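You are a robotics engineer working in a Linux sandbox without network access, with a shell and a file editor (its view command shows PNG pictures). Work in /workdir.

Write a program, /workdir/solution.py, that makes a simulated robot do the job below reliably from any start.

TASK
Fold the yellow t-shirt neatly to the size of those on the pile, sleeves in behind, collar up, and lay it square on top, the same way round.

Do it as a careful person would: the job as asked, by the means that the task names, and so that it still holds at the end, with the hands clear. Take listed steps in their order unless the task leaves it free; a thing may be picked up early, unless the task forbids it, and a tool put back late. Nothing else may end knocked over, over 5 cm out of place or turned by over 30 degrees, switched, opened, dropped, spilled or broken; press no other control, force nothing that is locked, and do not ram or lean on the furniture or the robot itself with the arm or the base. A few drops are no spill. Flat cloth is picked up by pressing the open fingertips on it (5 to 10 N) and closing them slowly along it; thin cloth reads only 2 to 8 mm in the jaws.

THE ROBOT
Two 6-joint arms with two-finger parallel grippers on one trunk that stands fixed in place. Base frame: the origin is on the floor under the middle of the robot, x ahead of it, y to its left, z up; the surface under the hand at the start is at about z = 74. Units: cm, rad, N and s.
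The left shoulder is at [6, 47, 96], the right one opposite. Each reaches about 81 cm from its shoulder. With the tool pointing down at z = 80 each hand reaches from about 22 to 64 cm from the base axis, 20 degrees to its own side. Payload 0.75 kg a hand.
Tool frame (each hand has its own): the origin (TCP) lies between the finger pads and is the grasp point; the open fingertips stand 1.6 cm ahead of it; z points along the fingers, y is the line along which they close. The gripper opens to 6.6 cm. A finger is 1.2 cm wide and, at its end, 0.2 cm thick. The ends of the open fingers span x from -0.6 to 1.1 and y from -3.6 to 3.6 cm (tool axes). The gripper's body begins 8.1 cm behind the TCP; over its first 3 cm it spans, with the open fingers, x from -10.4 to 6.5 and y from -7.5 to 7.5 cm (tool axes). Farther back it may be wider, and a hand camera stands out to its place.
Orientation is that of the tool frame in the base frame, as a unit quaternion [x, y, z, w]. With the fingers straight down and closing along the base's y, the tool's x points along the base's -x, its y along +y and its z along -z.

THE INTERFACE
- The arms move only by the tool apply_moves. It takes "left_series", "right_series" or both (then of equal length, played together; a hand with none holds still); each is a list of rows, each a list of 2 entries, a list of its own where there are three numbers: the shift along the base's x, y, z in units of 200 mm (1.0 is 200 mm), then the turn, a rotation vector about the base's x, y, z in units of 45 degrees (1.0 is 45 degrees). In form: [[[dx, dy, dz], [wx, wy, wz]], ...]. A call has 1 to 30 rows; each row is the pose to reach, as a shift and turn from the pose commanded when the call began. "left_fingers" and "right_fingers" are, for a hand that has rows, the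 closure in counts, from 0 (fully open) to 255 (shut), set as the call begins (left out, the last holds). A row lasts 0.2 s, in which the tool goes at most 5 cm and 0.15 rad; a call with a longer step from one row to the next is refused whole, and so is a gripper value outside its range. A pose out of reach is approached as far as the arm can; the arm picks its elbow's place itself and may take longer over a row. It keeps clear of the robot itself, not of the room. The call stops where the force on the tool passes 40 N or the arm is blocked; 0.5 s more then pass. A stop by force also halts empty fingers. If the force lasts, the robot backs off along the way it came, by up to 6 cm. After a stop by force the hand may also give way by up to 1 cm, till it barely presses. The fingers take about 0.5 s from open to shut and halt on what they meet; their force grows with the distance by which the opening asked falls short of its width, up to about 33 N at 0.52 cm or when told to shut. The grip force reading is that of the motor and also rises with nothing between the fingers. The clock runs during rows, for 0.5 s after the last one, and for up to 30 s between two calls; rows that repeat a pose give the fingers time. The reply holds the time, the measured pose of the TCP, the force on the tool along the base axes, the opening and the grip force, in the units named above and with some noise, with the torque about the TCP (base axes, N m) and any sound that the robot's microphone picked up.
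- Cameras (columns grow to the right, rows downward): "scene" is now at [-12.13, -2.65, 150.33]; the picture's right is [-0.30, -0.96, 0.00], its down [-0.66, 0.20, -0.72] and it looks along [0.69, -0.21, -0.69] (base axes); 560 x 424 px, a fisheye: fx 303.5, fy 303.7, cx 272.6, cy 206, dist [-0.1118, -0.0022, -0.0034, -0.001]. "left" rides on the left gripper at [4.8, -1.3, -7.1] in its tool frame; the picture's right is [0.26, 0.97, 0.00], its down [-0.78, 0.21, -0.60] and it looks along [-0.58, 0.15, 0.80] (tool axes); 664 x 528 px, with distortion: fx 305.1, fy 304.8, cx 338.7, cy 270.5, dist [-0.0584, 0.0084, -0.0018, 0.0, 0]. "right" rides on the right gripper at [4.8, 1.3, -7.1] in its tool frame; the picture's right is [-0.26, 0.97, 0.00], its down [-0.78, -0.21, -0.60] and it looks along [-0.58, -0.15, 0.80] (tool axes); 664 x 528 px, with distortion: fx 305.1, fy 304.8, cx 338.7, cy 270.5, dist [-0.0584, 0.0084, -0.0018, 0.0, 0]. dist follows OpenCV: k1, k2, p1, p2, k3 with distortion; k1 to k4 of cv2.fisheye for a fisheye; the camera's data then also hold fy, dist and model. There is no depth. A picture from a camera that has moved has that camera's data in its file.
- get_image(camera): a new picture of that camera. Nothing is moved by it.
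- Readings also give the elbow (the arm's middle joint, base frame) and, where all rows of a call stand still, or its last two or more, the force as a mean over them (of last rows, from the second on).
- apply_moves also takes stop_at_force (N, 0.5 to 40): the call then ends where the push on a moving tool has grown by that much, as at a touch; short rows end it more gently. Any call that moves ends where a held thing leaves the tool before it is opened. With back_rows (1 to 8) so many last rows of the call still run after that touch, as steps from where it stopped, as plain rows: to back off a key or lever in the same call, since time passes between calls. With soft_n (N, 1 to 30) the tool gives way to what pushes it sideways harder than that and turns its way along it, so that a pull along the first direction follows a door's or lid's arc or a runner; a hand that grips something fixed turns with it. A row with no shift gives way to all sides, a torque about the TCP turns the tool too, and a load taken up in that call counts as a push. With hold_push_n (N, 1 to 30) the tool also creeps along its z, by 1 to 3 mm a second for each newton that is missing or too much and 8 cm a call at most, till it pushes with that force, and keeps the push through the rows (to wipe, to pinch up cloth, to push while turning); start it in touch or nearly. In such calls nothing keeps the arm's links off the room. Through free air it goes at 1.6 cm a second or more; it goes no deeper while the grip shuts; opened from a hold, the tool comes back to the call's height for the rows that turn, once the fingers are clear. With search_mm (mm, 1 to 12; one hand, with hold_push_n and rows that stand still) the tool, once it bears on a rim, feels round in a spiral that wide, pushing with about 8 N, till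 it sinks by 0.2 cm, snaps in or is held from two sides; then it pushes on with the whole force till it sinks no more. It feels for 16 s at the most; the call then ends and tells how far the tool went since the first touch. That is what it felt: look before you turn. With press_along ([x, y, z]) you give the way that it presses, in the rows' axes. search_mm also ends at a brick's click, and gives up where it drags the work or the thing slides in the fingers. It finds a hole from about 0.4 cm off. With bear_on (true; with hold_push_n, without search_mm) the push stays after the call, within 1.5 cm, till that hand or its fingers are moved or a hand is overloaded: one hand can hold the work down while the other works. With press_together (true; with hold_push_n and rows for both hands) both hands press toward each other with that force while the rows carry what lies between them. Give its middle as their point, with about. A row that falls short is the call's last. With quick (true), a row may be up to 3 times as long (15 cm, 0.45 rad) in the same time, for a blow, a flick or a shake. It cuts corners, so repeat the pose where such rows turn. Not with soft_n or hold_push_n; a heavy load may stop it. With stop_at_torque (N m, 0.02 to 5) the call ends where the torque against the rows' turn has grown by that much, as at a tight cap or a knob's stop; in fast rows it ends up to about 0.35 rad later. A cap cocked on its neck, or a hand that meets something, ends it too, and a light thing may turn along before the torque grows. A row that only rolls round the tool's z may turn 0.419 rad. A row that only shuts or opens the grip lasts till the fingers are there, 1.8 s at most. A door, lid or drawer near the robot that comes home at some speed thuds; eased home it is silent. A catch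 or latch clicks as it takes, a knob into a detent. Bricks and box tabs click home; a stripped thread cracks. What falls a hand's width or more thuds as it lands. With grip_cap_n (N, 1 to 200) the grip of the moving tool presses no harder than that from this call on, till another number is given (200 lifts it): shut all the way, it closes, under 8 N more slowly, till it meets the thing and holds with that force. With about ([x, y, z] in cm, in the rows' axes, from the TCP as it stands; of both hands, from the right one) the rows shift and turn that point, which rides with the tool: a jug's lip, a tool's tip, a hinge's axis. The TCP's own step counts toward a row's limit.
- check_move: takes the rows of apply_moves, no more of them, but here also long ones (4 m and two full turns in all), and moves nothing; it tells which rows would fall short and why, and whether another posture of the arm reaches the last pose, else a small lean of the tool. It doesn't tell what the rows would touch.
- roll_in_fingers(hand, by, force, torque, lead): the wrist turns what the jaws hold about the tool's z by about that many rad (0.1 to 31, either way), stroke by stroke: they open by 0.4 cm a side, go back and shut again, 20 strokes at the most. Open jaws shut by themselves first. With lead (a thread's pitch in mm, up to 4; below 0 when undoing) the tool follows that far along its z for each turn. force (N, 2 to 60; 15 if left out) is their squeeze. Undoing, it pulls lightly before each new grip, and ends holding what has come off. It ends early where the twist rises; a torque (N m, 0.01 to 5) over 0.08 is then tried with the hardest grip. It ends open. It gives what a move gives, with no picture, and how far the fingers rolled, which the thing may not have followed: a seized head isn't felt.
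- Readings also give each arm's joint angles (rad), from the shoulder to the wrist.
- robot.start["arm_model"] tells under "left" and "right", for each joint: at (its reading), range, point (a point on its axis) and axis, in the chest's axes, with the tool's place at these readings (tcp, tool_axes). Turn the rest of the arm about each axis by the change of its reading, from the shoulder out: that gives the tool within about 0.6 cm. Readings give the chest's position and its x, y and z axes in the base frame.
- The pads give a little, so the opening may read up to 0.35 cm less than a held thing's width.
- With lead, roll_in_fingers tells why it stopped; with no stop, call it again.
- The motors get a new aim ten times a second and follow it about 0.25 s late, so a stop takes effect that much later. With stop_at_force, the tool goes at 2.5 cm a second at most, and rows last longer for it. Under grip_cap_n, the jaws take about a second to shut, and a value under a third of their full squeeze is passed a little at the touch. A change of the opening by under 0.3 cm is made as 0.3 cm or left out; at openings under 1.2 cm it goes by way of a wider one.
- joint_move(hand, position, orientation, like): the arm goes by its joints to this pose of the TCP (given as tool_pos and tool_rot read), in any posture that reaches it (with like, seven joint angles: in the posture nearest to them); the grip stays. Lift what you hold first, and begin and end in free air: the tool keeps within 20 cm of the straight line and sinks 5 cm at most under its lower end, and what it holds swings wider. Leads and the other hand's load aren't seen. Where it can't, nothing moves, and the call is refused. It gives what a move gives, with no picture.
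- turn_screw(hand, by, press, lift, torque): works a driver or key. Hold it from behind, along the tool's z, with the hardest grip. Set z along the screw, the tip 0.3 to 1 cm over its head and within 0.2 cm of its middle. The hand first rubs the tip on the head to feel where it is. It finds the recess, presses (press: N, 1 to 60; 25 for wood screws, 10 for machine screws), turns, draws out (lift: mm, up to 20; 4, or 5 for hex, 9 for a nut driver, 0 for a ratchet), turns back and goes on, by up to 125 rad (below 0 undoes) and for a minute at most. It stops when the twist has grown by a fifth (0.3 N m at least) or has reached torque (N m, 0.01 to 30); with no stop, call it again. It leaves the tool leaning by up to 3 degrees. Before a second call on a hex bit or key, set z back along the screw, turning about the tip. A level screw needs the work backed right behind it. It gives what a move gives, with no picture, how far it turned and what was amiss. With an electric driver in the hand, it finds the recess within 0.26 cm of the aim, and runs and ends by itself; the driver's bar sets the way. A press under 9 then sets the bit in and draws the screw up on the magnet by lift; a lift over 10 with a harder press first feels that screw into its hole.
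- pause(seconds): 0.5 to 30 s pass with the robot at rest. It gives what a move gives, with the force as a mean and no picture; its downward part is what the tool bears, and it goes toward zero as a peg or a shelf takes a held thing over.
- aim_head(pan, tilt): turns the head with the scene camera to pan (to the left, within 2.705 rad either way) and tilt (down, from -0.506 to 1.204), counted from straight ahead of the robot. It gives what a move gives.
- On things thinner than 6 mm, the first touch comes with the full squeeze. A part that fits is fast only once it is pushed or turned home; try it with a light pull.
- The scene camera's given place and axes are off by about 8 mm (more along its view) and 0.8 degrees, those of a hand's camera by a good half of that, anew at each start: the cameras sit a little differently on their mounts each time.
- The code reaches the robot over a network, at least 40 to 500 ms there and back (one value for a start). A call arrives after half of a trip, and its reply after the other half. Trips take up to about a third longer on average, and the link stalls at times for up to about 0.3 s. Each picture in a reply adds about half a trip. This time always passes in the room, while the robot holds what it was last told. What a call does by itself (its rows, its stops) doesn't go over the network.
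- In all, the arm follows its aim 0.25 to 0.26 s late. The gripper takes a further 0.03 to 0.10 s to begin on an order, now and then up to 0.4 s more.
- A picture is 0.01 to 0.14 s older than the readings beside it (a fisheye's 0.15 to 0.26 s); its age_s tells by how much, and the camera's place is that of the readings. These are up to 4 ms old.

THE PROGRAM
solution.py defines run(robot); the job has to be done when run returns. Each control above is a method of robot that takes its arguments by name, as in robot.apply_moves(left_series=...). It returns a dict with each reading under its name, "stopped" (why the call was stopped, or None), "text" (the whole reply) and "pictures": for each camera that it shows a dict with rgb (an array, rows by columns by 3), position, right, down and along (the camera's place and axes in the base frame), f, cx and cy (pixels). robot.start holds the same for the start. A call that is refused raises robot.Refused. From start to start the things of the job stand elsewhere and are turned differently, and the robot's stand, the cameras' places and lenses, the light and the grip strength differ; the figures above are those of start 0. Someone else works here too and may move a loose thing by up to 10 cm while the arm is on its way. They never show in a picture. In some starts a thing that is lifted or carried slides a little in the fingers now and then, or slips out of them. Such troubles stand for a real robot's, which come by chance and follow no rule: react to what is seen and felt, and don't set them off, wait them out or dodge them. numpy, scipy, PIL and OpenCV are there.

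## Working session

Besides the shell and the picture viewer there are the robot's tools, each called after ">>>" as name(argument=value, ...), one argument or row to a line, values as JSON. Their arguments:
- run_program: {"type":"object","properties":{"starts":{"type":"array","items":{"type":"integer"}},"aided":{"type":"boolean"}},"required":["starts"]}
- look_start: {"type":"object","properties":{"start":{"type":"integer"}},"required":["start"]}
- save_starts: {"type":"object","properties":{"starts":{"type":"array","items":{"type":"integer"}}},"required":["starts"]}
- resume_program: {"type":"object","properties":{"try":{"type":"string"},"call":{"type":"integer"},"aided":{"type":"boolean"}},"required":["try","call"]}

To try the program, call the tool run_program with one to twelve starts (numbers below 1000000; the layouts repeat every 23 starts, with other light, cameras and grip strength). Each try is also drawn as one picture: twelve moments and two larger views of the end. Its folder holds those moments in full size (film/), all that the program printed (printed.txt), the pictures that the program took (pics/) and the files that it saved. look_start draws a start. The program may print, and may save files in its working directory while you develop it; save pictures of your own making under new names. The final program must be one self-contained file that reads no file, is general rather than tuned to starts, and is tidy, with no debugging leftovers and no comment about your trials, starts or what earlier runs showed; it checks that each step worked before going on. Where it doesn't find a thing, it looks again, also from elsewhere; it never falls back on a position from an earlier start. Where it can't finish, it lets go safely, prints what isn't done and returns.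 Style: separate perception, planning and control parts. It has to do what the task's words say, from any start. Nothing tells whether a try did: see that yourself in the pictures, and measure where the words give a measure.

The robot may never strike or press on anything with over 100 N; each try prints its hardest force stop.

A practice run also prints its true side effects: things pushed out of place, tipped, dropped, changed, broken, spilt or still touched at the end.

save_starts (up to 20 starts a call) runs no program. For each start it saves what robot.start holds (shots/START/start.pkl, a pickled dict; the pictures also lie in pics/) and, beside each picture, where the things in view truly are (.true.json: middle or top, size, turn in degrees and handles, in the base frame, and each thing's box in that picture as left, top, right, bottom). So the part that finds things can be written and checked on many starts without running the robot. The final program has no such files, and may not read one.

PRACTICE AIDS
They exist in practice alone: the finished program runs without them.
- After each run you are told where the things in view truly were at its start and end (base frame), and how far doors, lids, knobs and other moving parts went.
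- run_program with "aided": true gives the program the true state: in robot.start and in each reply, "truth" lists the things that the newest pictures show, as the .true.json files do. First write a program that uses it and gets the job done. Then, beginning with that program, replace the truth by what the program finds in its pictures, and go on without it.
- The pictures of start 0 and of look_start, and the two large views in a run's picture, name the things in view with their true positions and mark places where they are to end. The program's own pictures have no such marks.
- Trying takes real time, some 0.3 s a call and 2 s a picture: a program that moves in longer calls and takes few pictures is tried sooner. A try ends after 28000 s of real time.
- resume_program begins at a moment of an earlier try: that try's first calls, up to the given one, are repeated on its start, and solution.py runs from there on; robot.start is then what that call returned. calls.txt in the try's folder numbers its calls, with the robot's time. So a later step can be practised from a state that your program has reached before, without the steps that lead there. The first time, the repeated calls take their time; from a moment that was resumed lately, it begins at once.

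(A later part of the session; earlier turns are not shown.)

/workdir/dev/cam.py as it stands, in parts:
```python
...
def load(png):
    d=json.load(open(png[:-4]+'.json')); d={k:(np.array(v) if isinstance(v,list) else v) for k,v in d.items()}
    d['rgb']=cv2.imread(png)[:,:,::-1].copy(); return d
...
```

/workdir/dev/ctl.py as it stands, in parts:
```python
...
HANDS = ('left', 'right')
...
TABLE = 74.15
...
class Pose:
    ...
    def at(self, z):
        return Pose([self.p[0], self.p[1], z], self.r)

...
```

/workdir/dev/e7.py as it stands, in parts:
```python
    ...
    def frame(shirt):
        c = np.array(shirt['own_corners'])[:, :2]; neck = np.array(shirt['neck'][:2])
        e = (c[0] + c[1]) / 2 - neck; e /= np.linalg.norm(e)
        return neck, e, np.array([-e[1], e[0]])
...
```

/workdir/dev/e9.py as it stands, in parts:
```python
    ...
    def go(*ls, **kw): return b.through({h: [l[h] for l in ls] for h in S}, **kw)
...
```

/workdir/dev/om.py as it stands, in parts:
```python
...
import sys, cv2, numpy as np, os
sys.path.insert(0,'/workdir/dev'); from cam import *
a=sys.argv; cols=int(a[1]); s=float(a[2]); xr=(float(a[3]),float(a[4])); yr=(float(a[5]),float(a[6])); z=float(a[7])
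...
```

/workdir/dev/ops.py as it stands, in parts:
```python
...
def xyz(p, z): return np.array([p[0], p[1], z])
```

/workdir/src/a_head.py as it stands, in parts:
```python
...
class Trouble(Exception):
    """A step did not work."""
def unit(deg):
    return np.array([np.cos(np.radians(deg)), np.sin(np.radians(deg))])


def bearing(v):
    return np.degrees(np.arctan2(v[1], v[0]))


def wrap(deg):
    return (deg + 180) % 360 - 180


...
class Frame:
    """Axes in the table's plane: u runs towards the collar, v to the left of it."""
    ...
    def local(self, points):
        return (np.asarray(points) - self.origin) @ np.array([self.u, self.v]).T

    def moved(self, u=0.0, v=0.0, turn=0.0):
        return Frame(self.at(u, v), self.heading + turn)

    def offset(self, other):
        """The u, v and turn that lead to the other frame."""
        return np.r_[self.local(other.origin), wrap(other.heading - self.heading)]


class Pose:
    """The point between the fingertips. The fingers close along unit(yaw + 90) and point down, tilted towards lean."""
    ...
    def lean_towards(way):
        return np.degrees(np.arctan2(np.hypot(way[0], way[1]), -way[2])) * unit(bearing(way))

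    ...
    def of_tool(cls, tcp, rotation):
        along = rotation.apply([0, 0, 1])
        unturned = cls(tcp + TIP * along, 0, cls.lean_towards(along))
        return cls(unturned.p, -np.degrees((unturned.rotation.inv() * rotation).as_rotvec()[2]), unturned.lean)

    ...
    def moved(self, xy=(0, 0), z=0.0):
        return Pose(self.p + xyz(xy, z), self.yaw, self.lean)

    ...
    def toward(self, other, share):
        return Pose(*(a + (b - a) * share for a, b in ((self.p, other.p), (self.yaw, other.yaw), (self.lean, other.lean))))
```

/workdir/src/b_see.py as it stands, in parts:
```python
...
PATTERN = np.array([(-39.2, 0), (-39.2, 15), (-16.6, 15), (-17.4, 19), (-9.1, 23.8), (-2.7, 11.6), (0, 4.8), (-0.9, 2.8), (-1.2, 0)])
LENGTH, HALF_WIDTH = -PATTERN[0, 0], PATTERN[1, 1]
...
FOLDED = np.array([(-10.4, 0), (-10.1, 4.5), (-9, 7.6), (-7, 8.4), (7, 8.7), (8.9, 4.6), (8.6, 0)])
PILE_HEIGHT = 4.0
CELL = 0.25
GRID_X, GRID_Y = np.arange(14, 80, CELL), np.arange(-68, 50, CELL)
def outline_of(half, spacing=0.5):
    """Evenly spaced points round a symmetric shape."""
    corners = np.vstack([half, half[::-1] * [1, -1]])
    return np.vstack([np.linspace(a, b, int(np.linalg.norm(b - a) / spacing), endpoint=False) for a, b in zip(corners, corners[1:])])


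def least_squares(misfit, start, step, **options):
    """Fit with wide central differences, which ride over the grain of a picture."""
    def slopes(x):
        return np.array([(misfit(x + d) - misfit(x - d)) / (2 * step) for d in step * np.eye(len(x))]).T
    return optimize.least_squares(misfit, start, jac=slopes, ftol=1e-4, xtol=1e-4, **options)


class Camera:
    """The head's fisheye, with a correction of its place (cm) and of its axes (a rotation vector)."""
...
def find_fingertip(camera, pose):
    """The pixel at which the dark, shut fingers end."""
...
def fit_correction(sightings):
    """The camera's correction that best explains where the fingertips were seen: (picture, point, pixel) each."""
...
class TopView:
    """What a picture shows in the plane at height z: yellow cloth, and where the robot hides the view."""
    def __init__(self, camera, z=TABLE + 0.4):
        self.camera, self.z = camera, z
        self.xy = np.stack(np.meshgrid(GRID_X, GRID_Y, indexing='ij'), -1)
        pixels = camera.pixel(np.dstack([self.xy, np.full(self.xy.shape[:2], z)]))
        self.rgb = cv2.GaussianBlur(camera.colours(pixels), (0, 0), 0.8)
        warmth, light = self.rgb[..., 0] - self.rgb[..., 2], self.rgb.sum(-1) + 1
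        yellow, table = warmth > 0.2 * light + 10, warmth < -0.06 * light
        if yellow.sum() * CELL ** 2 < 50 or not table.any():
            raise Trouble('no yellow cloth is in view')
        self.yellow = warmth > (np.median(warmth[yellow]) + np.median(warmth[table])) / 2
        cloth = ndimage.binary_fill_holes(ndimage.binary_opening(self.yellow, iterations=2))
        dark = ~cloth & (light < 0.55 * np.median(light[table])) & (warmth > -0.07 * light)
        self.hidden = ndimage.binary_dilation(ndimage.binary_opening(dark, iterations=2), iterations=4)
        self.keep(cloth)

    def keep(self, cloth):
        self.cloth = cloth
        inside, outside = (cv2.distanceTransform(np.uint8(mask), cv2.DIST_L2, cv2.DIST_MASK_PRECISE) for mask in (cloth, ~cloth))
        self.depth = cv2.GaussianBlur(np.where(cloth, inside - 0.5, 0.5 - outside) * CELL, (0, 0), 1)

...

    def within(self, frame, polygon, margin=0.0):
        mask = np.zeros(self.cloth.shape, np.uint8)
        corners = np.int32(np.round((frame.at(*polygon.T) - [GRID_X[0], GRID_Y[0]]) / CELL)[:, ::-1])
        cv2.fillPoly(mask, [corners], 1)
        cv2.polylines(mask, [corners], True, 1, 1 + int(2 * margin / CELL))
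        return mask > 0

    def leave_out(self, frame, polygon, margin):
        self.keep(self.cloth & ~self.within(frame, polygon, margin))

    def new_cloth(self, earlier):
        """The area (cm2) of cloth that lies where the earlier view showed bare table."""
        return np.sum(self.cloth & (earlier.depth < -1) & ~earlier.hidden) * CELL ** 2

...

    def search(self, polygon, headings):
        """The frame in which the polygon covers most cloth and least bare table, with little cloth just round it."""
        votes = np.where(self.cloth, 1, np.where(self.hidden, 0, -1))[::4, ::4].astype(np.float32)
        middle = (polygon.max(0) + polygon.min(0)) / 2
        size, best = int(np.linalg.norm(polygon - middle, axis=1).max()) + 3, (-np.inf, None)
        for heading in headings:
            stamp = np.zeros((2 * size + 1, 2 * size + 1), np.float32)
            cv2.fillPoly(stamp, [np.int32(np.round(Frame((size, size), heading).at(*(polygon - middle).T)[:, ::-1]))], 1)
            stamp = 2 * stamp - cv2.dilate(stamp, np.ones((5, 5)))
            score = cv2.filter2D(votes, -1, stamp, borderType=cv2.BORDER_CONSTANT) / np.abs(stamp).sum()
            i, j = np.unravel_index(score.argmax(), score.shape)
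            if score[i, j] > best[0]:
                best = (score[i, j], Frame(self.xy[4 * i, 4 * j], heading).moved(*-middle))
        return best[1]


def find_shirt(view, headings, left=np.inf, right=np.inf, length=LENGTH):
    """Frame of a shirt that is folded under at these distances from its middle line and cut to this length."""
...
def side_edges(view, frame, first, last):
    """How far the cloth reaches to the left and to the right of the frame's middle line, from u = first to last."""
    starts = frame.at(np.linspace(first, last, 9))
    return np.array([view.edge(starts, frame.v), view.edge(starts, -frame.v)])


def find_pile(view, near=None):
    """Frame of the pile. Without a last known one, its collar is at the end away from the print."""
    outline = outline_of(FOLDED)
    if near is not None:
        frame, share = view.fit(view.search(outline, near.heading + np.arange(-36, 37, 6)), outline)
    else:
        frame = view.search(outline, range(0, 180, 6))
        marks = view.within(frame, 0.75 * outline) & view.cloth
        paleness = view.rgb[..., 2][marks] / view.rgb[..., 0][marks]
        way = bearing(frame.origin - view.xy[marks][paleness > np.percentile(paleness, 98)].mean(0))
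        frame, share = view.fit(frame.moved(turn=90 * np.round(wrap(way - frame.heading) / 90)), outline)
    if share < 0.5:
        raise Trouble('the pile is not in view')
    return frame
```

View /workdir/m.png

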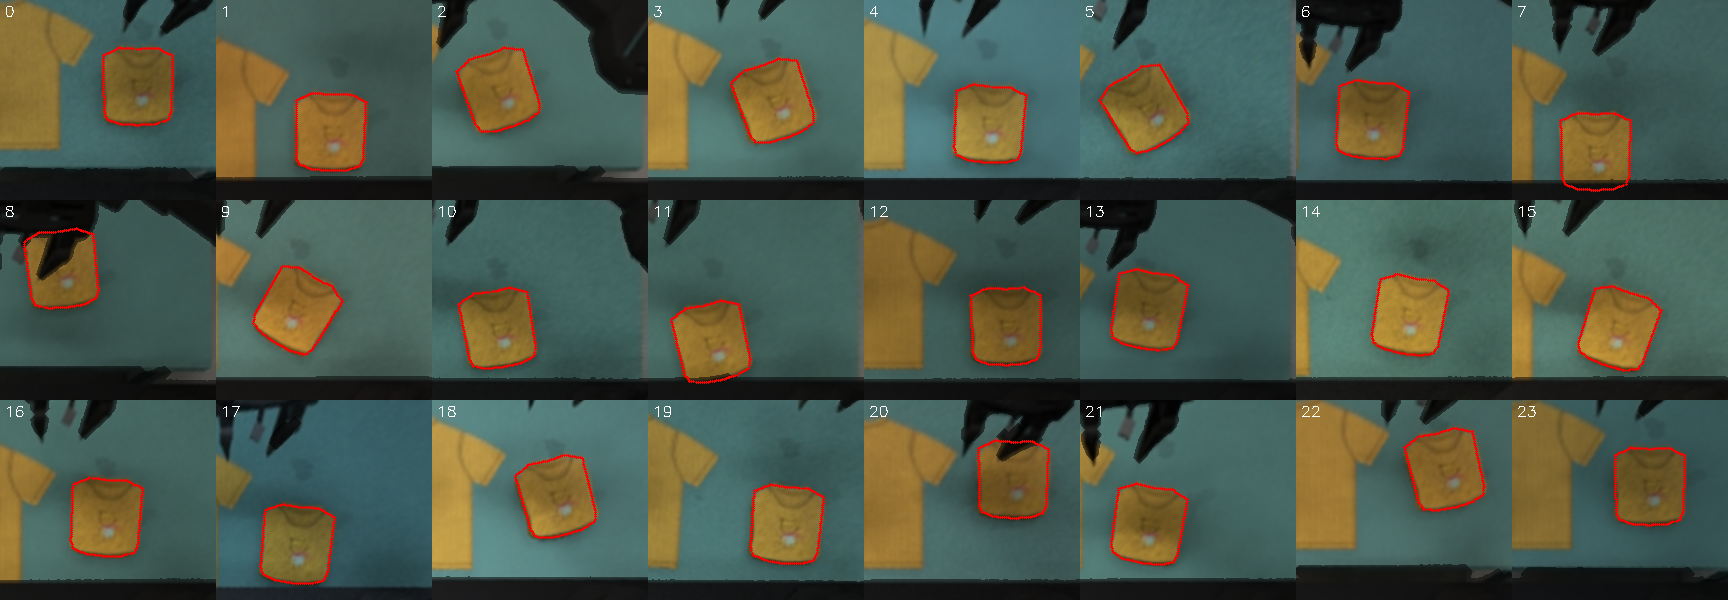

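```bash
cd /workdir/src && python - <<'EOF'
s=open('b_see.py').read()
s=s.replace('''    def leave_out(self, frame, polygon, margin):
        self.keep(self.cloth & ~self.within(frame, polygon, margin))

''','')
s=s.replace('''        self.keep(cloth)

    def keep(self, cloth):
        self.cloth = cloth
''','''        self.cloth = cloth
''')
s=s.replace('''    def within(self, frame, polygon, margin=0.0):
        mask = np.zeros(self.cloth.shape, np.uint8)
        corners = np.int32(np.round((frame.at(*polygon.T) - [GRID_X[0], GRID_Y[0]]) / CELL)[:, ::-1])
        cv2.fillPoly(mask, [corners], 1)
        cv2.polylines(mask, [corners], True, 1, 1 + int(2 * margin / CELL))
        return mask > 0

''','')
s=s.replace('''    def search(self, polygon, headings):''','''    def search(self, polygon, headings, near=None):''')
s=s.replace('''            i, j = np.unravel_index(score.argmax(), score.shape)
''','''            if near is not None:
                score[np.linalg.norm(self.xy[::4, ::4] - near, axis=-1) > 14] = -1
            i, j = np.unravel_index(score.argmax(), score.shape)
''')
s=s.replace("near.heading + np.arange(-36, 37, 6)), outline)","near.heading + np.arange(-36, 37, 6), near.origin), outline)")
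s=s.replace("marks = view.within(frame, 0.75 * outline) & view.cloth","marks = (np.abs(frame.local(view.xy)).max(-1) < 7) & view.cloth")
open('b_see.py','w').write(s)
EOF
cat > c_plan.py <<'EOF'


# ---------------------------------------------------------------- planning

MOUNT_EDGE, MOUNT_TOP = 17.4, 83.3      # the plate that carries the arms
NEAREST_GRIP = 24.2                     # least x at which a hand fits beside it
LIP = 4.3                               # from the hem to where it is pinched
FACE_UP_LENGTH = LENGTH - 3             # with that lip turned over
CREASE_AT_COLLAR, CREASE_AT_HEM = 9.0, 8.3
STRIP_HALF_WIDTH = 8.4
HALF_FOLD, HALF_FOLD_GRIP = 19.0, 4.6
FOLD_BEYOND_GRIP = 2.3


def tour_for_calibration():
    """Pairs of poses that show the shut fingers from the side, spread over the table."""
    return [{'left': Pose([*left, 82], -90, (0, -50)), 'right': Pose([*right, 82], 90, (0, 50))}
            for left, right in (((32, 12), (52, -32)), ((52, 22), (32, -18)))]


def parked(yaws):
    return {h: Pose([38, SIDE[h] * 40, 102], yaws[h]) for h in HANDS}


def mount_clearance(pose):
    """How far the gripper's body keeps from the arms' plate."""
    back, side = unit(pose.yaw), unit(pose.yaw + 90)
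    corners = pose.p - 9.7 * pose.along + np.array([xyz(a * back + b * side, 0) for a, b in ((2, 7.5), (2, -7.5), (-3, 7.5), (-3, -7.5), (-6.5, 0))])
    corners[:, 2] += (corners[:, :2] - pose.p[:2] + 9.7 * pose.along[:2]) @ pose.along[:2]
    return np.maximum(corners[:, 0] - MOUNT_EDGE, corners[:, 2] - MOUNT_TOP - 1).min()


def grip_pose(arm, xy, yaw, lean=0.0, z=TABLE):
    """The pose nearest to this yaw and lean that is in reach and has both fingertips level."""
    changes = sorted(itertools.product(range(-25, 26, 5), range(-70, 71, 2)), key=lambda c: 1.2 * abs(c[0]) + abs(c[1]))
    for turn, more in changes:
        pose = Pose(xyz(xy, z), yaw + turn, (lean + more) * unit(yaw + turn))
        if abs(lean + more) <= 50 and arm.stretch(pose) <= arm.EASY_STRETCH and mount_clearance(pose) > 0.8:
            return pose
    raise Trouble(f'the {arm.name} hand cannot reach the cloth')


def plan_turn_over(shirt, pile):
    """Grips at the hem, and the way that lifts the shirt and lays it down on its back, collar to the near left."""
    half = HALF_WIDTH - 2
    lip = max(LIP, NEAREST_GRIP - shirt.at(-LENGTH, np.array([-half, half]))[:, 0].min())
    hem, drop = shirt.moved(lip - LENGTH), LENGTH - 2.2 - lip
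    clear = np.array([0, max(0.0, pile.at(*outline_of(FOLDED).T)[:, 1].max() + 15)])
    first, last = Frame(clear + (27, 27), -32), Frame(clear + (55.5, 0.5), -40)

    def hands(frame, z, lean=0, half=half + 0.2):
        return {h: Pose(xyz(frame.at(0, SIDE[h] * half), TABLE + z), frame.heading - SIDE[h] * 90, lean * frame.u) for h in HANDS}

    def laying(short):
        share = short / np.linalg.norm(last.origin - first.origin)
        return Frame(last.origin + (first.origin - last.origin) * share, last.heading + (first.heading - last.heading) * share)

    way = [(hands(hem.moved(1), 4), 2.5), (hands(hem.moved(6), 20, 10), 3.5),
           (hands(first.moved(4), drop + 3, 15), 3.5), (hands(first, drop + 3, 15), 2),
           (hands(first.moved(3), drop - 1, 10), 2), (hands(laying(drop / 2 + 3), drop / 2), 2.5),
           (hands(laying(5.5), 3.5), 2.5), (hands(last, 1.8), 2)]
    return hands(hem, 0, half=half), way, last


def crease_points(shirt, side):
    """Where the left hand (by the collar) and the right one (by the hem) pinch the crease of a side."""
    return {'left': shirt.at(-4.7, side * CREASE_AT_COLLAR), 'right': shirt.at(3.5 - FACE_UP_LENGTH, side * CREASE_AT_HEM)}


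def plan_first_side(arms, shirt):
    """Grips on the left crease, and the way that hangs the shirt from it, swings it round and lays it down collar away."""
    points = crease_points(shirt, 1)
    grips = {'left': grip_pose(arms['left'], points['left'], shirt.heading - 180, 8),
             'right': grip_pose(arms['right'], points['right'], shirt.heading)}
    crease = Frame((points['left'] + points['right']) / 2, bearing(points['left'] - points['right']) % 360)
    half = np.linalg.norm(points['left'] - points['right']) / 2 + 0.1
    drop = CREASE_AT_COLLAR + PATTERN[:, 1].max() + 0.2

    def hands(xy, heading, z, left_lean=0, right_lean=0):
        e = unit(heading)
        return {'left': Pose(xyz(xy + half * e, TABLE + z), heading - 180, -left_lean * e),
                'right': Pose(xyz(xy - half * e, TABLE + z), heading, right_lean * e)}

    way = [({h: grips[h].moved(-0.5 * crease.v, 3) for h in HANDS}, 2.2), (hands(crease.at(0, -7), crease.heading, 17, 10), 3),
           (hands((44, 8), 125, drop, 8), 3), (hands((44, -2), 90, drop), 3), (hands((43, -10), 45, drop, 0, 5), 3),
           (hands((42, -13), 22, drop - 1, 0, 10), 2), (hands((41.8, -10.5), 20, drop - 4.5, 0, 10), 2),
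           (hands((41, 2.5), 15, 15.5, 0, 10), 2.2), (hands((40.4, 16.5), 11, 3, 0, 10), 2.2), (hands((40.2, 21.3), 10, 1.2, 0, 10), 1.6)]
    return grips, way, Frame((40.2, 21.3), 100)


def plan_second_side(arms, shirt):
    """Grips on the right crease, and the way that draws the side and sleeve in and lays the crease back over them."""
    points, lift = crease_points(shirt, -1), {'left': 13.5, 'right': 9}
    grips = {'left': grip_pose(arms['left'], points['left'], shirt.heading), 'right': grip_pose(arms['right'], points['right'], shirt.heading, 8)}
    way = [({h: grips[h].moved(z=2) for h in HANDS}, 2.2),
           ({h: grips[h].moved((lift[h] + 0.3) * shirt.v, lift[h] + 0.5) for h in HANDS}, 2.2),
           ({h: grips[h].moved((lift[h] / 2 - 0.7) * shirt.v, lift[h] / 2) for h in HANDS}, 1.8),
           ({h: grips[h].moved(0.3 * shirt.v, 0.8) for h in HANDS}, 1.8)]
    return grips, way, shirt.moved(turn=-90)


def plan_half_fold(arms, strip, pile):
    """Grips across the strip, and the way that hangs it in half and lays it on the pile from the collar's end."""
    middle, lean = strip.moved(-HALF_FOLD), 35
    grips = {h: grip_pose(arms[h], middle.at(0, SIDE[h] * HALF_FOLD_GRIP), strip.heading - 90, SIDE[h] * lean, TABLE + 0.3) for h in HANDS}
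    last = pile.moved(FOLDED[0, 0] + FOLD_BEYOND_GRIP + 0.4)
    first = last.moved(HALF_FOLD - 0.5)
    free = HALF_FOLD + 2

    def hands(frame, z):
        return {h: Pose(xyz(frame.at(0, SIDE[h] * (HALF_FOLD_GRIP + 0.1)), TABLE + z), frame.heading - 90, -SIDE[h] * lean * frame.v) for h in HANDS}

    way = [(hands(middle, 3), 2), (hands(middle, free), 2.5), (hands(first.moved(0, 16), PILE_HEIGHT + free), 2.5),
           (hands(first, PILE_HEIGHT + free), 2), (hands(first.moved(-1), PILE_HEIGHT + free - 4), 1.5),
           (hands(first.moved(-9.5), PILE_HEIGHT + 9.5), 1.8), (hands(last, PILE_HEIGHT + 1.5), 1.8)]
    return grips, way, last.moved(turn=180)


class Push:
    """A slide of the pile by two fingertips at the foot of one side: its way, in degrees from the collar's, and the arc."""
    WAYS = (0, 90, 180, -90)
    LEAN, HEIGHT, GYRATION = 28, TABLE + 1.0, 10.0
    MOST = np.array([40, 25, 2.2])

    def __init__(self, pile, way, length, drift, bend):
        self.pile, self.way, self.length, self.drift, self.bend = pile, way, length, drift, bend
        self.aside = -(np.radians(bend) * self.GYRATION ** 2 + 9 * np.sin(np.radians(drift))) / np.cos(np.radians(drift))

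    def pile_after(self, travel):
        turn = self.bend * travel
        return Frame(self.pile.origin + travel * unit(self.pile.heading + self.way + self.drift + turn / 2), self.pile.heading + turn)

    def hand(self, travel, depth):
        ahead = self.pile_after(travel).moved(turn=self.way)
        return Pose(xyz(ahead.at(-depth, np.clip(self.aside, -4.5, 4.5)), self.HEIGHT), ahead.heading, self.LEAN * ahead.u)

    def strain(self, arm, depth):
        """By how much the push asks more than the fingers, the arm or the room give."""
        excess = [abs(self.aside) - 7]
        for pose in (self.hand(0, depth + 2), self.hand(self.length, depth)):
            excess += [arm.stretch(pose) - arm.LONGEST_STRETCH - 1, 0.8 - mount_clearance(pose), (abs(arm.roll(pose)) - 165) / 5]
        return np.maximum(excess, 0)


def shortfall(pile, goal, slack):
    """How far the pile lies outside the slack about the goal; four degrees count as a centimetre."""
    return np.maximum(np.abs(goal.offset(pile)) - slack, 0) / [1, 1, 4]


def plan_push(arm, pile, goal, slack, depths):
    """The first of the one or two pushes that bring the pile to the goal most easily."""
    def pushes(x, ways):
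        chain = []
        for way, arc in zip(ways, x.reshape(-1, 3) * Push.MOST):
            chain.append(Push(chain[-1].pile_after(chain[-1].length) if chain else pile, way, *arc))
        return chain

    def misfit(x, ways):
        chain = pushes(x, ways)
        return np.r_[shortfall(chain[-1].pile_after(chain[-1].length), goal, slack), 0.35 * x,
                     2 * np.concatenate([push.strain(arm, depths[push.way]) for push in chain])]

    best = (np.inf, None)
    for count in (1, 2):
        for ways in itertools.permutations(Push.WAYS, count):
            effort = 0.15 * count
            if effort >= best[0]:
                break
            ahead = [np.clip((goal.origin - pile.origin) @ unit(pile.heading + way), 1, 39) / Push.MOST[0] for way in ways]
            fit = optimize.least_squares(misfit, np.ravel([(a, 0, 0) for a in ahead]), args=(ways,), bounds=([0, -1, -1] * count, 1),
                                         x_scale=[0.1, 1, 1] * count, ftol=0.01, max_nfev=15)
            first = pushes(fit.x, ways)[0]
            if fit.cost + effort < best[0] and first.length > 0.3 and first.strain(arm, depths[first.way]).max() < 0.5:
                best = (fit.cost + effort, first)
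    return best[1]
EOF
cat > d_control.py <<'EOF'


# ---------------------------------------------------------------- control

class Arm:
    """An arm's kinematics, its readings and what it was last told."""
    EASY_STRETCH, LONGEST_STRETCH = 57.5, 58.8
    FRICTION_LAG = np.radians([0.2, 1.0, 0.45, 0.3, 0.2, 0.15])

    def __init__(self, name, start):
        model, chest = start['arm_model'][name], np.array(start['chest position'])
        self.name = name
        self.joints = [i for i, axis in enumerate(model['axis']) if np.linalg.norm(axis) > 0.5]
        self.zero = np.array(model['at'])[self.joints]
        self.points = np.array(model['point'])[self.joints] + chest
        self.axes = np.array(model['axis'])[self.joints]
        self.axes /= np.linalg.norm(self.axes, axis=1)[:, None]
        self.tcp, self.tool_axes = np.array(model['tcp']) + chest, Rot.from_matrix(np.array(model['tool_axes']).T).as_matrix()
        self.shoulder, self.hand_length = self.points[1], np.linalg.norm(self.tcp - self.points[4])
        self.lag = np.zeros(6)
        self.read(start)
        self.goal = self.pose
        self.command = (self.pose.tcp, self.pose.rotation)

    def read(self, reply):
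        self.pose = self.unwound(Pose.of_tool(np.array(reply[self.name + '_tool_pos']), Rot.from_quat(reply[self.name + '_tool_rot'])))
        self.angles = np.array(reply[self.name + '_joint angles'])[self.joints]
        self.width = reply[self.name + '_gripper_width']

    def wrist(self, pose):
        return pose.tcp - self.hand_length * pose.along - self.shoulder

    def stretch(self, pose):
        return np.linalg.norm(self.wrist(pose))

    def roll(self, pose):
        return wrap(pose.yaw - bearing(self.wrist(pose)))

    def unwound(self, pose):
        """The pose with its yaw counted so that the wrist passes none of its stops on the way to another."""
        return Pose(pose.p, bearing(self.wrist(pose)) + self.roll(pose), pose.lean)

    def within_reach(self, pose):
        """The pose, leant away from the shoulder as far as the arm's length asks."""
        straight = Pose(pose.p, pose.yaw, Pose.lean_towards(pose.p - self.shoulder))

        def excess(share):
            return self.stretch(pose.toward(straight, share)) - self.LONGEST_STRETCH

        if excess(0) <= 0:
            return pose
        return straight if excess(1) >= 0 else pose.toward(straight, optimize.brentq(excess, 0, 1, xtol=0.003))

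    def forward(self, angles):
        """The TCP, the tool's rotation and their Jacobian."""
        turned, shift, points, axes = np.eye(3), np.zeros(3), [], []
        for turn, axis, point in zip(Rot.from_rotvec(self.axes * (angles - self.zero)[:, None]).as_matrix(), self.axes, self.points):
            points.append(turned @ point + shift)
            axes.append(turned @ axis)
            shift, turned = shift + turned @ (point - turn @ point), turned @ turn
        tcp, axes = turned @ self.tcp + shift, np.array(axes)
        return tcp, Rot.from_matrix(turned @ self.tool_axes), np.vstack([np.cross(axes, tcp - np.array(points)).T, axes.T])

    def inverse(self, pose, angles):
        weight, wanted = np.array([1, 1, 1, 20, 20, 20.]), pose.rotation
        for _ in range(20):
            tcp, rotation, jacobian = self.forward(angles)
            error = np.r_[pose.tcp - tcp, (wanted * rotation.inv()).as_rotvec()] * weight
            if np.abs(error).max() < 0.01:
                break
            jacobian = jacobian * weight[:, None]
            step = np.linalg.solve(jacobian.T @ jacobian + 0.3 * np.eye(6), jacobian.T @ error)
            angles = angles + step * min(1, 0.4 / np.abs(step).max())
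        return angles

    def led(self, pose, angles):
        """The command under which the joints' friction leaves the tool at the pose."""
        lead = self.forward(angles)[2] @ self.lag
        return pose.tcp + lead[:3], Rot.from_rotvec(lead[3:]) * pose.rotation

    def commands(self, path, pressing):
        angles, commands = self.inverse(self.goal, self.angles), [self.command]
        for pose in path:
            before, angles = angles, self.inverse(pose, angles)
            if not pressing:
                change = angles - before
                self.lag = self.lag + (self.FRICTION_LAG * np.sign(change) - self.lag) * np.clip(np.abs(change) / np.radians(0.5), 0, 1)
            commands.append(self.led(pose, angles))
        return commands

    def settle(self, goal, pressing, stopped):
        """Take up where a call has left the arm, so that the next one makes up for its sag."""
        self.goal = goal
        if stopped:
            self.goal, self.lag = self.pose, np.zeros(6)
        elif pressing:
            sink = np.linalg.lstsq(self.forward(self.angles)[2], [0, 0, -0.5, 0, 0, 0], rcond=None)[0]
            self.lag = sink + self.FRICTION_LAG * np.clip(sink / np.radians(0.2), -1, 1)
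            self.goal = Pose(self.pose.p, goal.yaw, goal.lean)
        self.command = self.led(self.pose, self.angles)


class Hands:
    """Moves and grips of both arms."""
    HELD = 0.17
    TRAVEL_HEIGHT = 85

    def __init__(self, robot):
        self.robot = robot
        self.arms = {h: Arm(h, robot.start) for h in HANDS}

    def goals(self, hands=HANDS):
        return {h: self.arms[h].goal for h in hands}

    def play(self, paths, opening=None, **options):
        """Follow equally long paths, a row for each pose. Returns why that was cut short, or None."""
        pressing = 'hold_push_n' in options
        paths = {h: [self.arms[h].within_reach(pose) for pose in path] for h, path in paths.items()}
        commands = [self.arms[h].commands(path, pressing) for h, path in paths.items()]
        rows = []
        for before, after in zip(zip(*commands), list(zip(*commands))[1:]):
            steps = [(b[0] - a[0], (b[1] * a[1].inv()).as_rotvec()) for a, b in zip(before, after)]
            parts = 1 + int(max(max(np.linalg.norm(shift) / 4.95, np.linalg.norm(turn) / 0.148) for shift, turn in steps))
            rows += [[(p + shift * i / parts, Rot.from_rotvec(turn * i / parts) * r) for (p, r), (shift, turn) in zip(before, steps)]
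                     for i in range(1, parts + 1)]
        if opening is not None:
            options.update({h + '_fingers': int(round(255 * (1 - opening / OPEN))) for h in paths})
        stopped = None
        while rows and not stopped:
            count = self.rows_in_call(rows, [self.arms[h].command[1] for h in paths])
            for h, series in zip(paths, zip(*rows[:count])):
                p0, r0 = self.arms[h].command
                options[h + '_series'] = [[((p - p0) / 20).tolist(), ((r * r0.inv()).as_rotvec() / (np.pi / 4)).tolist()] for p, r in series]
                self.arms[h].command = series[-1]
            reply, rows = self.robot.apply_moves(**options), rows[count:]
            stopped = reply['stopped'] or next((f'{key}: {value}' for key, value in reply.items() if 'approached as far' in key), None)
        for h, arm in self.arms.items():
            arm.read(reply)
            if h in paths:
                arm.settle(paths[h][-1], pressing, stopped)
        return stopped

    @staticmethod
    def rows_in_call(rows, rotations):
        """As many as a call takes, short of half a turn."""
        for count, row in enumerate(rows[:30]):
            if any((r * r0.inv()).magnitude() > 2.9 for (_, r), r0 in zip(row, rotations)):
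                return count
        return 30

    def follow(self, way, **options):
        """Go in straight lines by the way's poses, each with the length of a row; the hands arrive together."""
        now = self.goals(way[0][0])
        paths = {h: [] for h in now}
        for poses, stride in way:
            poses = {h: self.arms[h].unwound(pose) for h, pose in poses.items()}
            count = 1 + int(max(max(np.linalg.norm(poses[h].tcp - now[h].tcp) / stride,
                                    np.hypot(poses[h].yaw - now[h].yaw, np.linalg.norm(poses[h].lean - now[h].lean)) / 7.7) for h in now))
            for h in now:
                paths[h] += [now[h].toward(poses[h], i / count) for i in range(1, count + 1)]
            now = poses
        return self.play(paths, **options)

    def stay(self, hands, rows, **options):
        return self.play({h: [self.arms[h].goal] * rows for h in hands}, **options)

    def travel(self, poses, opening=None, then=()):
        """Go to the poses over whatever lies on the table."""
        way = [{h: pose.at(max(pose.p[2], self.TRAVEL_HEIGHT)) for h, pose in stage.items()} for stage in (self.goals(poses), poses)]
        return self.follow([(stage, 4.5) for stage in way] + list(then or [(poses, 4.5)]), opening=opening)

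    def hover(self, grips):
        """Bring the open fingertips to just over the cloth."""
        near = {h: pose.moved(z=0.7 + 0.6 * np.linalg.norm(pose.along[:2])) for h, pose in grips.items()}
        return self.travel(grips, 5, [({h: pose.moved(z=3.3) for h, pose in near.items()}, 4.5), (near, 2.2)])

    def pinch(self, grips):
        """Press on the cloth and shut the fingers along it; a hand that comes up empty tries again."""
        for force, opening in ((6, None), (8, 5.7), (9, 6.2)):
            if opening:
                self.play({h: [self.arms[h].goal.moved(z=1.5)] * 3 for h in grips}, opening, grip_cap_n=200)
                self.follow([({h: pose.moved(z=0.7) for h, pose in grips.items()}, 1)])
            press = dict(hold_push_n=force, press_along=[0, 0, -1])
            self.play({h: [pose.at(self.arms[h].goal.p[2])] * 4 for h, pose in grips.items()}, **press)
            if self.stay(grips, 6, opening=0, grip_cap_n=30, **press):
                self.stay(grips, 5, opening=0)
            grips = {h: pose for h, pose in grips.items() if self.arms[h].width < self.HELD}
            if not grips:
                return True
        return False

    def carry(self, way):
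        stopped = self.follow(way)
        if stopped or any(arm.width < self.HELD for arm in self.arms.values()):
            raise Trouble(f'the shirt was not carried all the way ({stopped or "a hand is empty"})')

    def release(self, outward):
        """Open a little and slide off the fold that way."""
        self.stay(HANDS, 1, opening=2.8)
        self.follow([({h: pose.moved(far * outward, z) for h, pose in self.goals().items()}, stride) for far, z, stride in ((2.5, 0, 2.2), (3.5, 7, 4))])
EOF
cat > e_job.py <<'EOF'


# ---------------------------------------------------------------- the job

class Job:
    PUSHER = 'right'

    def __init__(self, robot):
        self.robot, self.hands = robot, Hands(robot)
        self.arms = self.hands.arms
        self.correction = np.zeros(6)
        self.pile = None
        self.depths = {0: 10.7, 90: 9.3, 180: 9.8, -90: 9.3}

    def picture(self):
        return self.robot.get_image(camera='scene')['pictures']['scene']

    def camera(self):
        return Camera(self.picture(), self.correction)

    def look(self, left_yaw, right_yaw):
        """The camera's picture with both hands out of the way, turned as they are needed next."""
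        self.hands.travel(parked({'left': left_yaw, 'right': right_yaw}), 5)
        return self.camera()

    def see_pile(self, camera, layers=1.0):
        self.pile = find_pile(TopView(camera, TABLE + 0.82 * PILE_HEIGHT * layers), self.pile)
        return self.pile

    def calibrate(self):
        """Find how the head's camera sits, from where it shows the fingertips."""
        self.robot.aim_head(pan=0.0, tilt=0.9)
        sightings = []
        for poses in tour_for_calibration():
            self.hands.travel(poses, 0)
            self.hands.stay(HANDS, 1)
            camera = Camera(self.picture())
            for arm in self.arms.values():
                pixel = find_fingertip(camera, arm.pose)
                if pixel is not None:
                    sightings.append((camera.picture, arm.pose.p, pixel))
        if len(sightings) < 3:
            raise Trouble('the camera does not show the fingertips')
        self.correction = fit_correction(sightings)

    def fold(self, yaws, plan):
        """Look, pinch where the plan says unless something has moved meanwhile, carry and let go."""
        for _ in range(4):
            camera = self.look(*yaws)
            view = TopView(camera)
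            grips, way, end = plan(camera, view)
            if self.hands.hover(grips) or TopView(self.camera()).new_cloth(view) > 15:
                continue
            if self.hands.pinch(grips):
                self.hands.carry(way)
                self.hands.release(end.u)
                return end
            self.hands.stay(HANDS, 2, opening=5)
        raise Trouble('the cloth could not be pinched up')

    def turn_over(self):
        def plan(camera, view):
            return plan_turn_over(find_shirt(view, range(-180, 180, 6)), self.see_pile(camera))

        return self.fold((-90, 90), plan).heading + 180

    def fold_first_side(self, heading):
        def plan(_, view):
            return plan_first_side(self.arms, find_shirt(view, heading + np.arange(-30, 31, 6), length=FACE_UP_LENGTH))

        return self.fold((heading - 180, heading), plan).heading - 90

    def fold_second_side(self, heading):
        def plan(_, view):
            return plan_second_side(self.arms, find_shirt(view, heading + np.arange(-30, 31, 6), STRIP_HALF_WIDTH, length=FACE_UP_LENGTH))

        return self.fold((heading, heading), plan).heading + 90

    def lay_on_pile(self, heading):
        def plan(camera, view):
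            strip = find_shirt(view, heading + np.arange(-30, 31, 6), STRIP_HALF_WIDTH, STRIP_HALF_WIDTH, FACE_UP_LENGTH)
            left, right = side_edges(view, strip, -HALF_FOLD - 2, -6)
            return plan_half_fold(self.arms, strip.moved(0, (left - right) / 2), self.see_pile(camera))

        self.fold((heading - 90, heading - 90), plan)

    def slide_pile(self, goal, slack, layers=1.0):
        """Push the pile to the goal, a stretch at a time, looking after each."""
        arm, last = self.arms[self.PUSHER], None
        for _ in range(12):
            if np.linalg.norm(shortfall(self.pile, goal, slack)) < 0.3:
                break
            push = plan_push(arm, self.pile, goal, 0.5 * slack, self.depths)
            if push is None:
                break
            depth, travel = self.depths[push.way], push.length if push.length < 8 else min(14, push.length - 4)
            stroke = [({arm.name: push.hand(part, depth)}, 1.2) for part in np.linspace(0, travel, 2 + int(travel / 3))]
            if last is not None and last.way == push.way:
                back = -0.8 * unit(arm.goal.yaw)
                self.hands.follow([({arm.name: pose}, 2) for pose in (arm.goal.moved(back), push.hand(0, depth + 0.8))] + stroke)
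            else:
                self.withdraw(last)
                self.hands.travel({arm.name: push.hand(0, depth + 2.5).moved(z=1.5)}, OPEN)
                self.hands.follow([({arm.name: push.hand(0, depth + 1.5)}, 1.2)] + stroke)
            last, before, self.pile = push, self.pile, push.pile_after(travel)
            self.see_pile(self.camera(), layers)
            if np.linalg.norm(before.offset(self.pile)[:2]) > 0.5:
                self.depths[push.way] = np.clip(-self.pile.moved(turn=push.way).local(arm.pose.p[:2])[0], depth - 1, depth + 1)
            else:
                self.depths[push.way] -= min(travel, 0.7)
        self.withdraw(last)

    def withdraw(self, push):
        if push is not None:
            arm = self.arms[self.PUSHER]
            self.hands.follow([({arm.name: arm.goal.moved(-far * unit(arm.goal.yaw), z)}, 2.5) for far, z in ((1.5, 0.3), (2.5, 8))])

    def do(self):
        self.calibrate()
        heading = self.fold_second_side(self.fold_first_side(self.turn_over()))
        home = self.see_pile(self.look(heading - 90, self.pile.heading + 90))
        self.slide_pile(Frame((35.5, -17), 3), np.array([4, 1.5, 12]))
        self.lay_on_pile(heading)
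        bare = self.pile
        self.see_pile(self.look(-60, bare.heading - 90), 1.3)
        self.slide_pile(home.moved(*bare.offset(self.pile)), np.array([0.6, 0.6, 2.5]), 1.3)
        self.see_pile(self.look(-60, self.arms['right'].goal.yaw), 1.3)


def run(robot):
    try:
        Job(robot).do()
    except Trouble as trouble:
        print('Not done:', trouble)
EOF
cd ../dev && cat > vt.py <<'EOF'
import sys, json, glob, time, pickle
sys.path.insert(0,'/workdir/dev')
import cam as CAM
for _f in sorted(glob.glob('/workdir/src/[a-e]_*.py')): exec(compile(open(_f).read(),_f,'exec'))
np.set_printoptions(precision=2, suppress=True, linewidth=200)
def draw(view, curves=(), box=(14,72,-30,40), s=2, text=''):
    im=view.rgb[:,:,::-1].clip(0,255).astype(np.uint8).copy(); im[view.hidden]//=2
    im=cv2.resize(im,None,fx=s,fy=s,interpolation=cv2.INTER_CUBIC)
    for c,col in curves:
        for p in np.atleast_2d(c): cv2.circle(im,(int(round(((p[1]-GRID_Y[0])/CELL+0.5)*s-0.5)),int(round(((p[0]-GRID_X[0])/CELL+0.5)*s-0.5))),0 if len(np.atleast_2d(c))>8 else 3,col,-1)
    i0,i1,j0,j1=[int((a-b)/CELL*s) for a,b in zip(box,(GRID_X[0],GRID_X[0],GRID_Y[0],GRID_Y[0]))]
    im=im[i0:i1,j0:j1][::-1,::-1].copy(); cv2.putText(im,text,(4,16),0,0.5,(255,255,255),1); return im
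def sheet(ims,cols,out='/workdir/m.png'):
    ims=list(ims)
    while len(ims)%cols: ims.append(ims[0]*0)
    cv2.imwrite(out,np.vstack([np.hstack(ims[i:i+cols]) for i in range(0,len(ims),cols)]))
EOF
cat > t3.py <<'EOF'
from vt import *
C=pickle.load(open('calib.pkl','rb'))
st=pickle.load(open('/workdir/shots/0/start.pkl','rb')); arm=Arm('right',st)
print(arm.pose.p,arm.pose.yaw,arm.pose.lean,(arm.pose.rotation*Rot.from_quat(st['right_tool_rot']).inv()).magnitude())
p=Pose([30,0,80],70,(20,-30)); q=Pose.of_tool(p.tcp,p.rotation); print(q.p,q.yaw,q.lean,p.along,p.rotation.apply([0,0,1]))
D={0: 10.7, 90: 9.3, 180: 9.8, -90: 9.3}
for s in range(23):
    T=C[s][1]; tp=max(T[1:],key=lambda t:t['centre'][2]); home=Frame(tp['centre'][:2],tp['yaw']+90); pile=home; out=f'{s} {home.origin} {home.heading:.0f}: '
    t0=time.time(); n=0
    for goal,slack in ((Frame((35.5,-17),3),np.array([4,1.5,12])),(home,np.array([.6,.6,2.5]))):
        for k in range(6):
            if np.linalg.norm(shortfall(pile,goal,slack))<0.3: break
            push=plan_push(arm,pile,goal,0.5*slack,D); n+=1
            if push is None: out+='NONE '; break
            out+=f'[{push.way} {push.length:.0f} d{push.drift:.0f} t{push.bend*push.length:.0f}] '; pile=push.pile_after(push.length)
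        out+=f'-> {goal.offset(pile).round(1)} | '
    print(out,round((time.time()-t0)/n,2))
EOF
python t3.py
```

```text
[ 37.93 -32.94  98.81] 0.11459152082899493 [-0.46 -0.23] 1.0973932283262452e-16
[30. -0. 80.] 70.0 [ 20. -30.] [ 0.33 -0.49 -0.81] [ 0.33 -0.49 -0.81]
0 [ 45.3 -44.9] 0: [90 28 d11 t9] -> [ 2.  -0.8  6. ] | [-90 28 d10 t-8] -> [-0.3  0.1  1.3] |  0.02
1 [ 33.6 -38.9] -2: [90 21 d0 t0] -> [-1.2 -0.7 -5. ] | [-90 21 d0 t0] -> [0.  0.2 0. ] |  0.02
2 [ 44.1 -27. ] 18: [90 13 d18 t-9] -> [2.  0.8 6.1] | [-90 13 d16 t10] -> [-0.3 -0.3  1.2] |  0.02
3 [ 41.4 -41.6] 18: [90 25 d0 t-9] -> [ 0.1 -0.6  6. ] | [-90 24 d0 t8] -> [-0.1  0.3 -1.3] |  0.02
4 [ 35.7 -41.7] -5: [90 24 d0 t2] -> [ 1.6 -0.8 -6. ] | [180 1 d-2 t-0] [-90 24 d1 t-1] -> [-0.3  0.3  1.3] |  0.09
5 [ 39.4 -26.5] 30: [90 11 d4 t-21] -> [-0.5  0.7  6.1] | [-90 11 d3 t20] -> [-0.3 -0.3 -1.3] |  0.02
6 [ 36.8 -29.3] -5: [90 12 d0 t2] -> [ 2.  -0.7 -6. ] | [180 1 d-4 t-0] [-90 12 d3 t-0] -> [-0.3  0.3  1.3] |  0.09
7 [ 28.9 -31. ] 0: [90 15 d-16 t-3] -> [-2.   0.8 -6. ] | [-90 14 d-0 t2] [180 4 d0 t0] -> [ 0.3  0.3 -1.3] |  0.09
8 [ 49.7 -25.7] 7: [-90 11 d-11 t6] [90 24 d19 t-4] -> [2.  0.8 6. ] | [-90 13 d7 t4] [0 9 d4 t-4] -> [ 0.3 -0.3  1.3] |  0.14
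9 [ 39.4 -30.7] -30: [-90 7 d-3 t4] [90 19 d9 t23] -> [ 2.  -0.8 -6. ] | [-90 20 d16 t-16] [90 7 d18 t-10] -> [0.3 0.3 1.4] |  0.15
10 [ 34.7 -26.8] 9: [90 9 d-1 t-0] -> [-2.  -0.8  5.6] | [-90 9 d0 t0] -> [ 0.2  0.3 -0.4] |  0.02
11 [ 31.2 -26. ] 12: [90 10 d-21 t-8] -> [-2.   0.8  1. ] | [-90 10 d-18 t7] -> [ 0.3 -0.3 -1.3] |  0.02
12 [ 35.1 -45.9] 0: [90 28 d0 t0] -> [-0.4 -0.7 -3. ] | [-90 28 d0 t0] -> [0.  0.2 0. ] |  0.02
13 [ 39.4 -27.5] -10: [90 11 d15 t9] -> [ 2.   0.6 -4.4] | [-90 13 d23 t-6] [180 2 d-1 t-1] -> [-0.3 -0.3  1.3] |  0.1
14 [ 37.9 -38.7] -10: [90 21 d6 t10] -> [ 2.  -0.8 -2.9] | [-90 21 d5 t-9] -> [-0.3  0.   1.3] |  0.02
15 [ 34.6 -37.1] -19: [90 20 d2 t16] -> [ 2.  -0.7 -6. ] | [180 2 d-4 t-1] [-90 20 d7 t-14] -> [-0.3 -0.3  1.3] |  0.09
16 [ 37.6 -36.7] -4: [90 19 d2 t3] -> [ 2.  -0.8 -3.6] | [-90 19 d3 t-2] -> [0.3 0.3 1.3] |  0.02
17 [ 31.8 -30.3] -6: [90 14 d-2 t3] -> [-2.   0.7 -6. ] | [-90 14 d-2 t-2] -> [0.3 0.3 1.3] |  0.02
18 [ 42.5 -41.5] 14: [90 25 d0 t-5] -> [ 2.  -0.2  6. ] | [-90 25 d0 t4] -> [-0.2  0.3 -1.3] |  0.02
19 [ 35.5 -45. ] -6: [90 27 d1 t3] -> [ 1.8 -0.8 -6. ] | [180 1 d-3 t-0] [-90 27 d2 t-1] -> [-0.3  0.3  1.3] |  0.1
20 [ 46.9 -47.7] -2: [90 31 d14 t11] -> [ 2.  -0.8  6. ] | [-90 32 d12 t-10] -> [-0.3 -0.3  1.3] |  0.02
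21 [ 35.4 -27.4] -10: [90 11 d0 t7] -> [ 1.2  0.7 -6. ] | [180 3 d-3 t-1] [-90 12 d11 t-5] -> [-0.3 -0.3  1.3] |  0.1
22 [ 49.2 -47.7] 12: [90 33 d10 t-3] -> [ 2.  -0.1  6. ] | [-90 33 d9 t4] -> [-0.3  0.3  1.3] |  0.02
```

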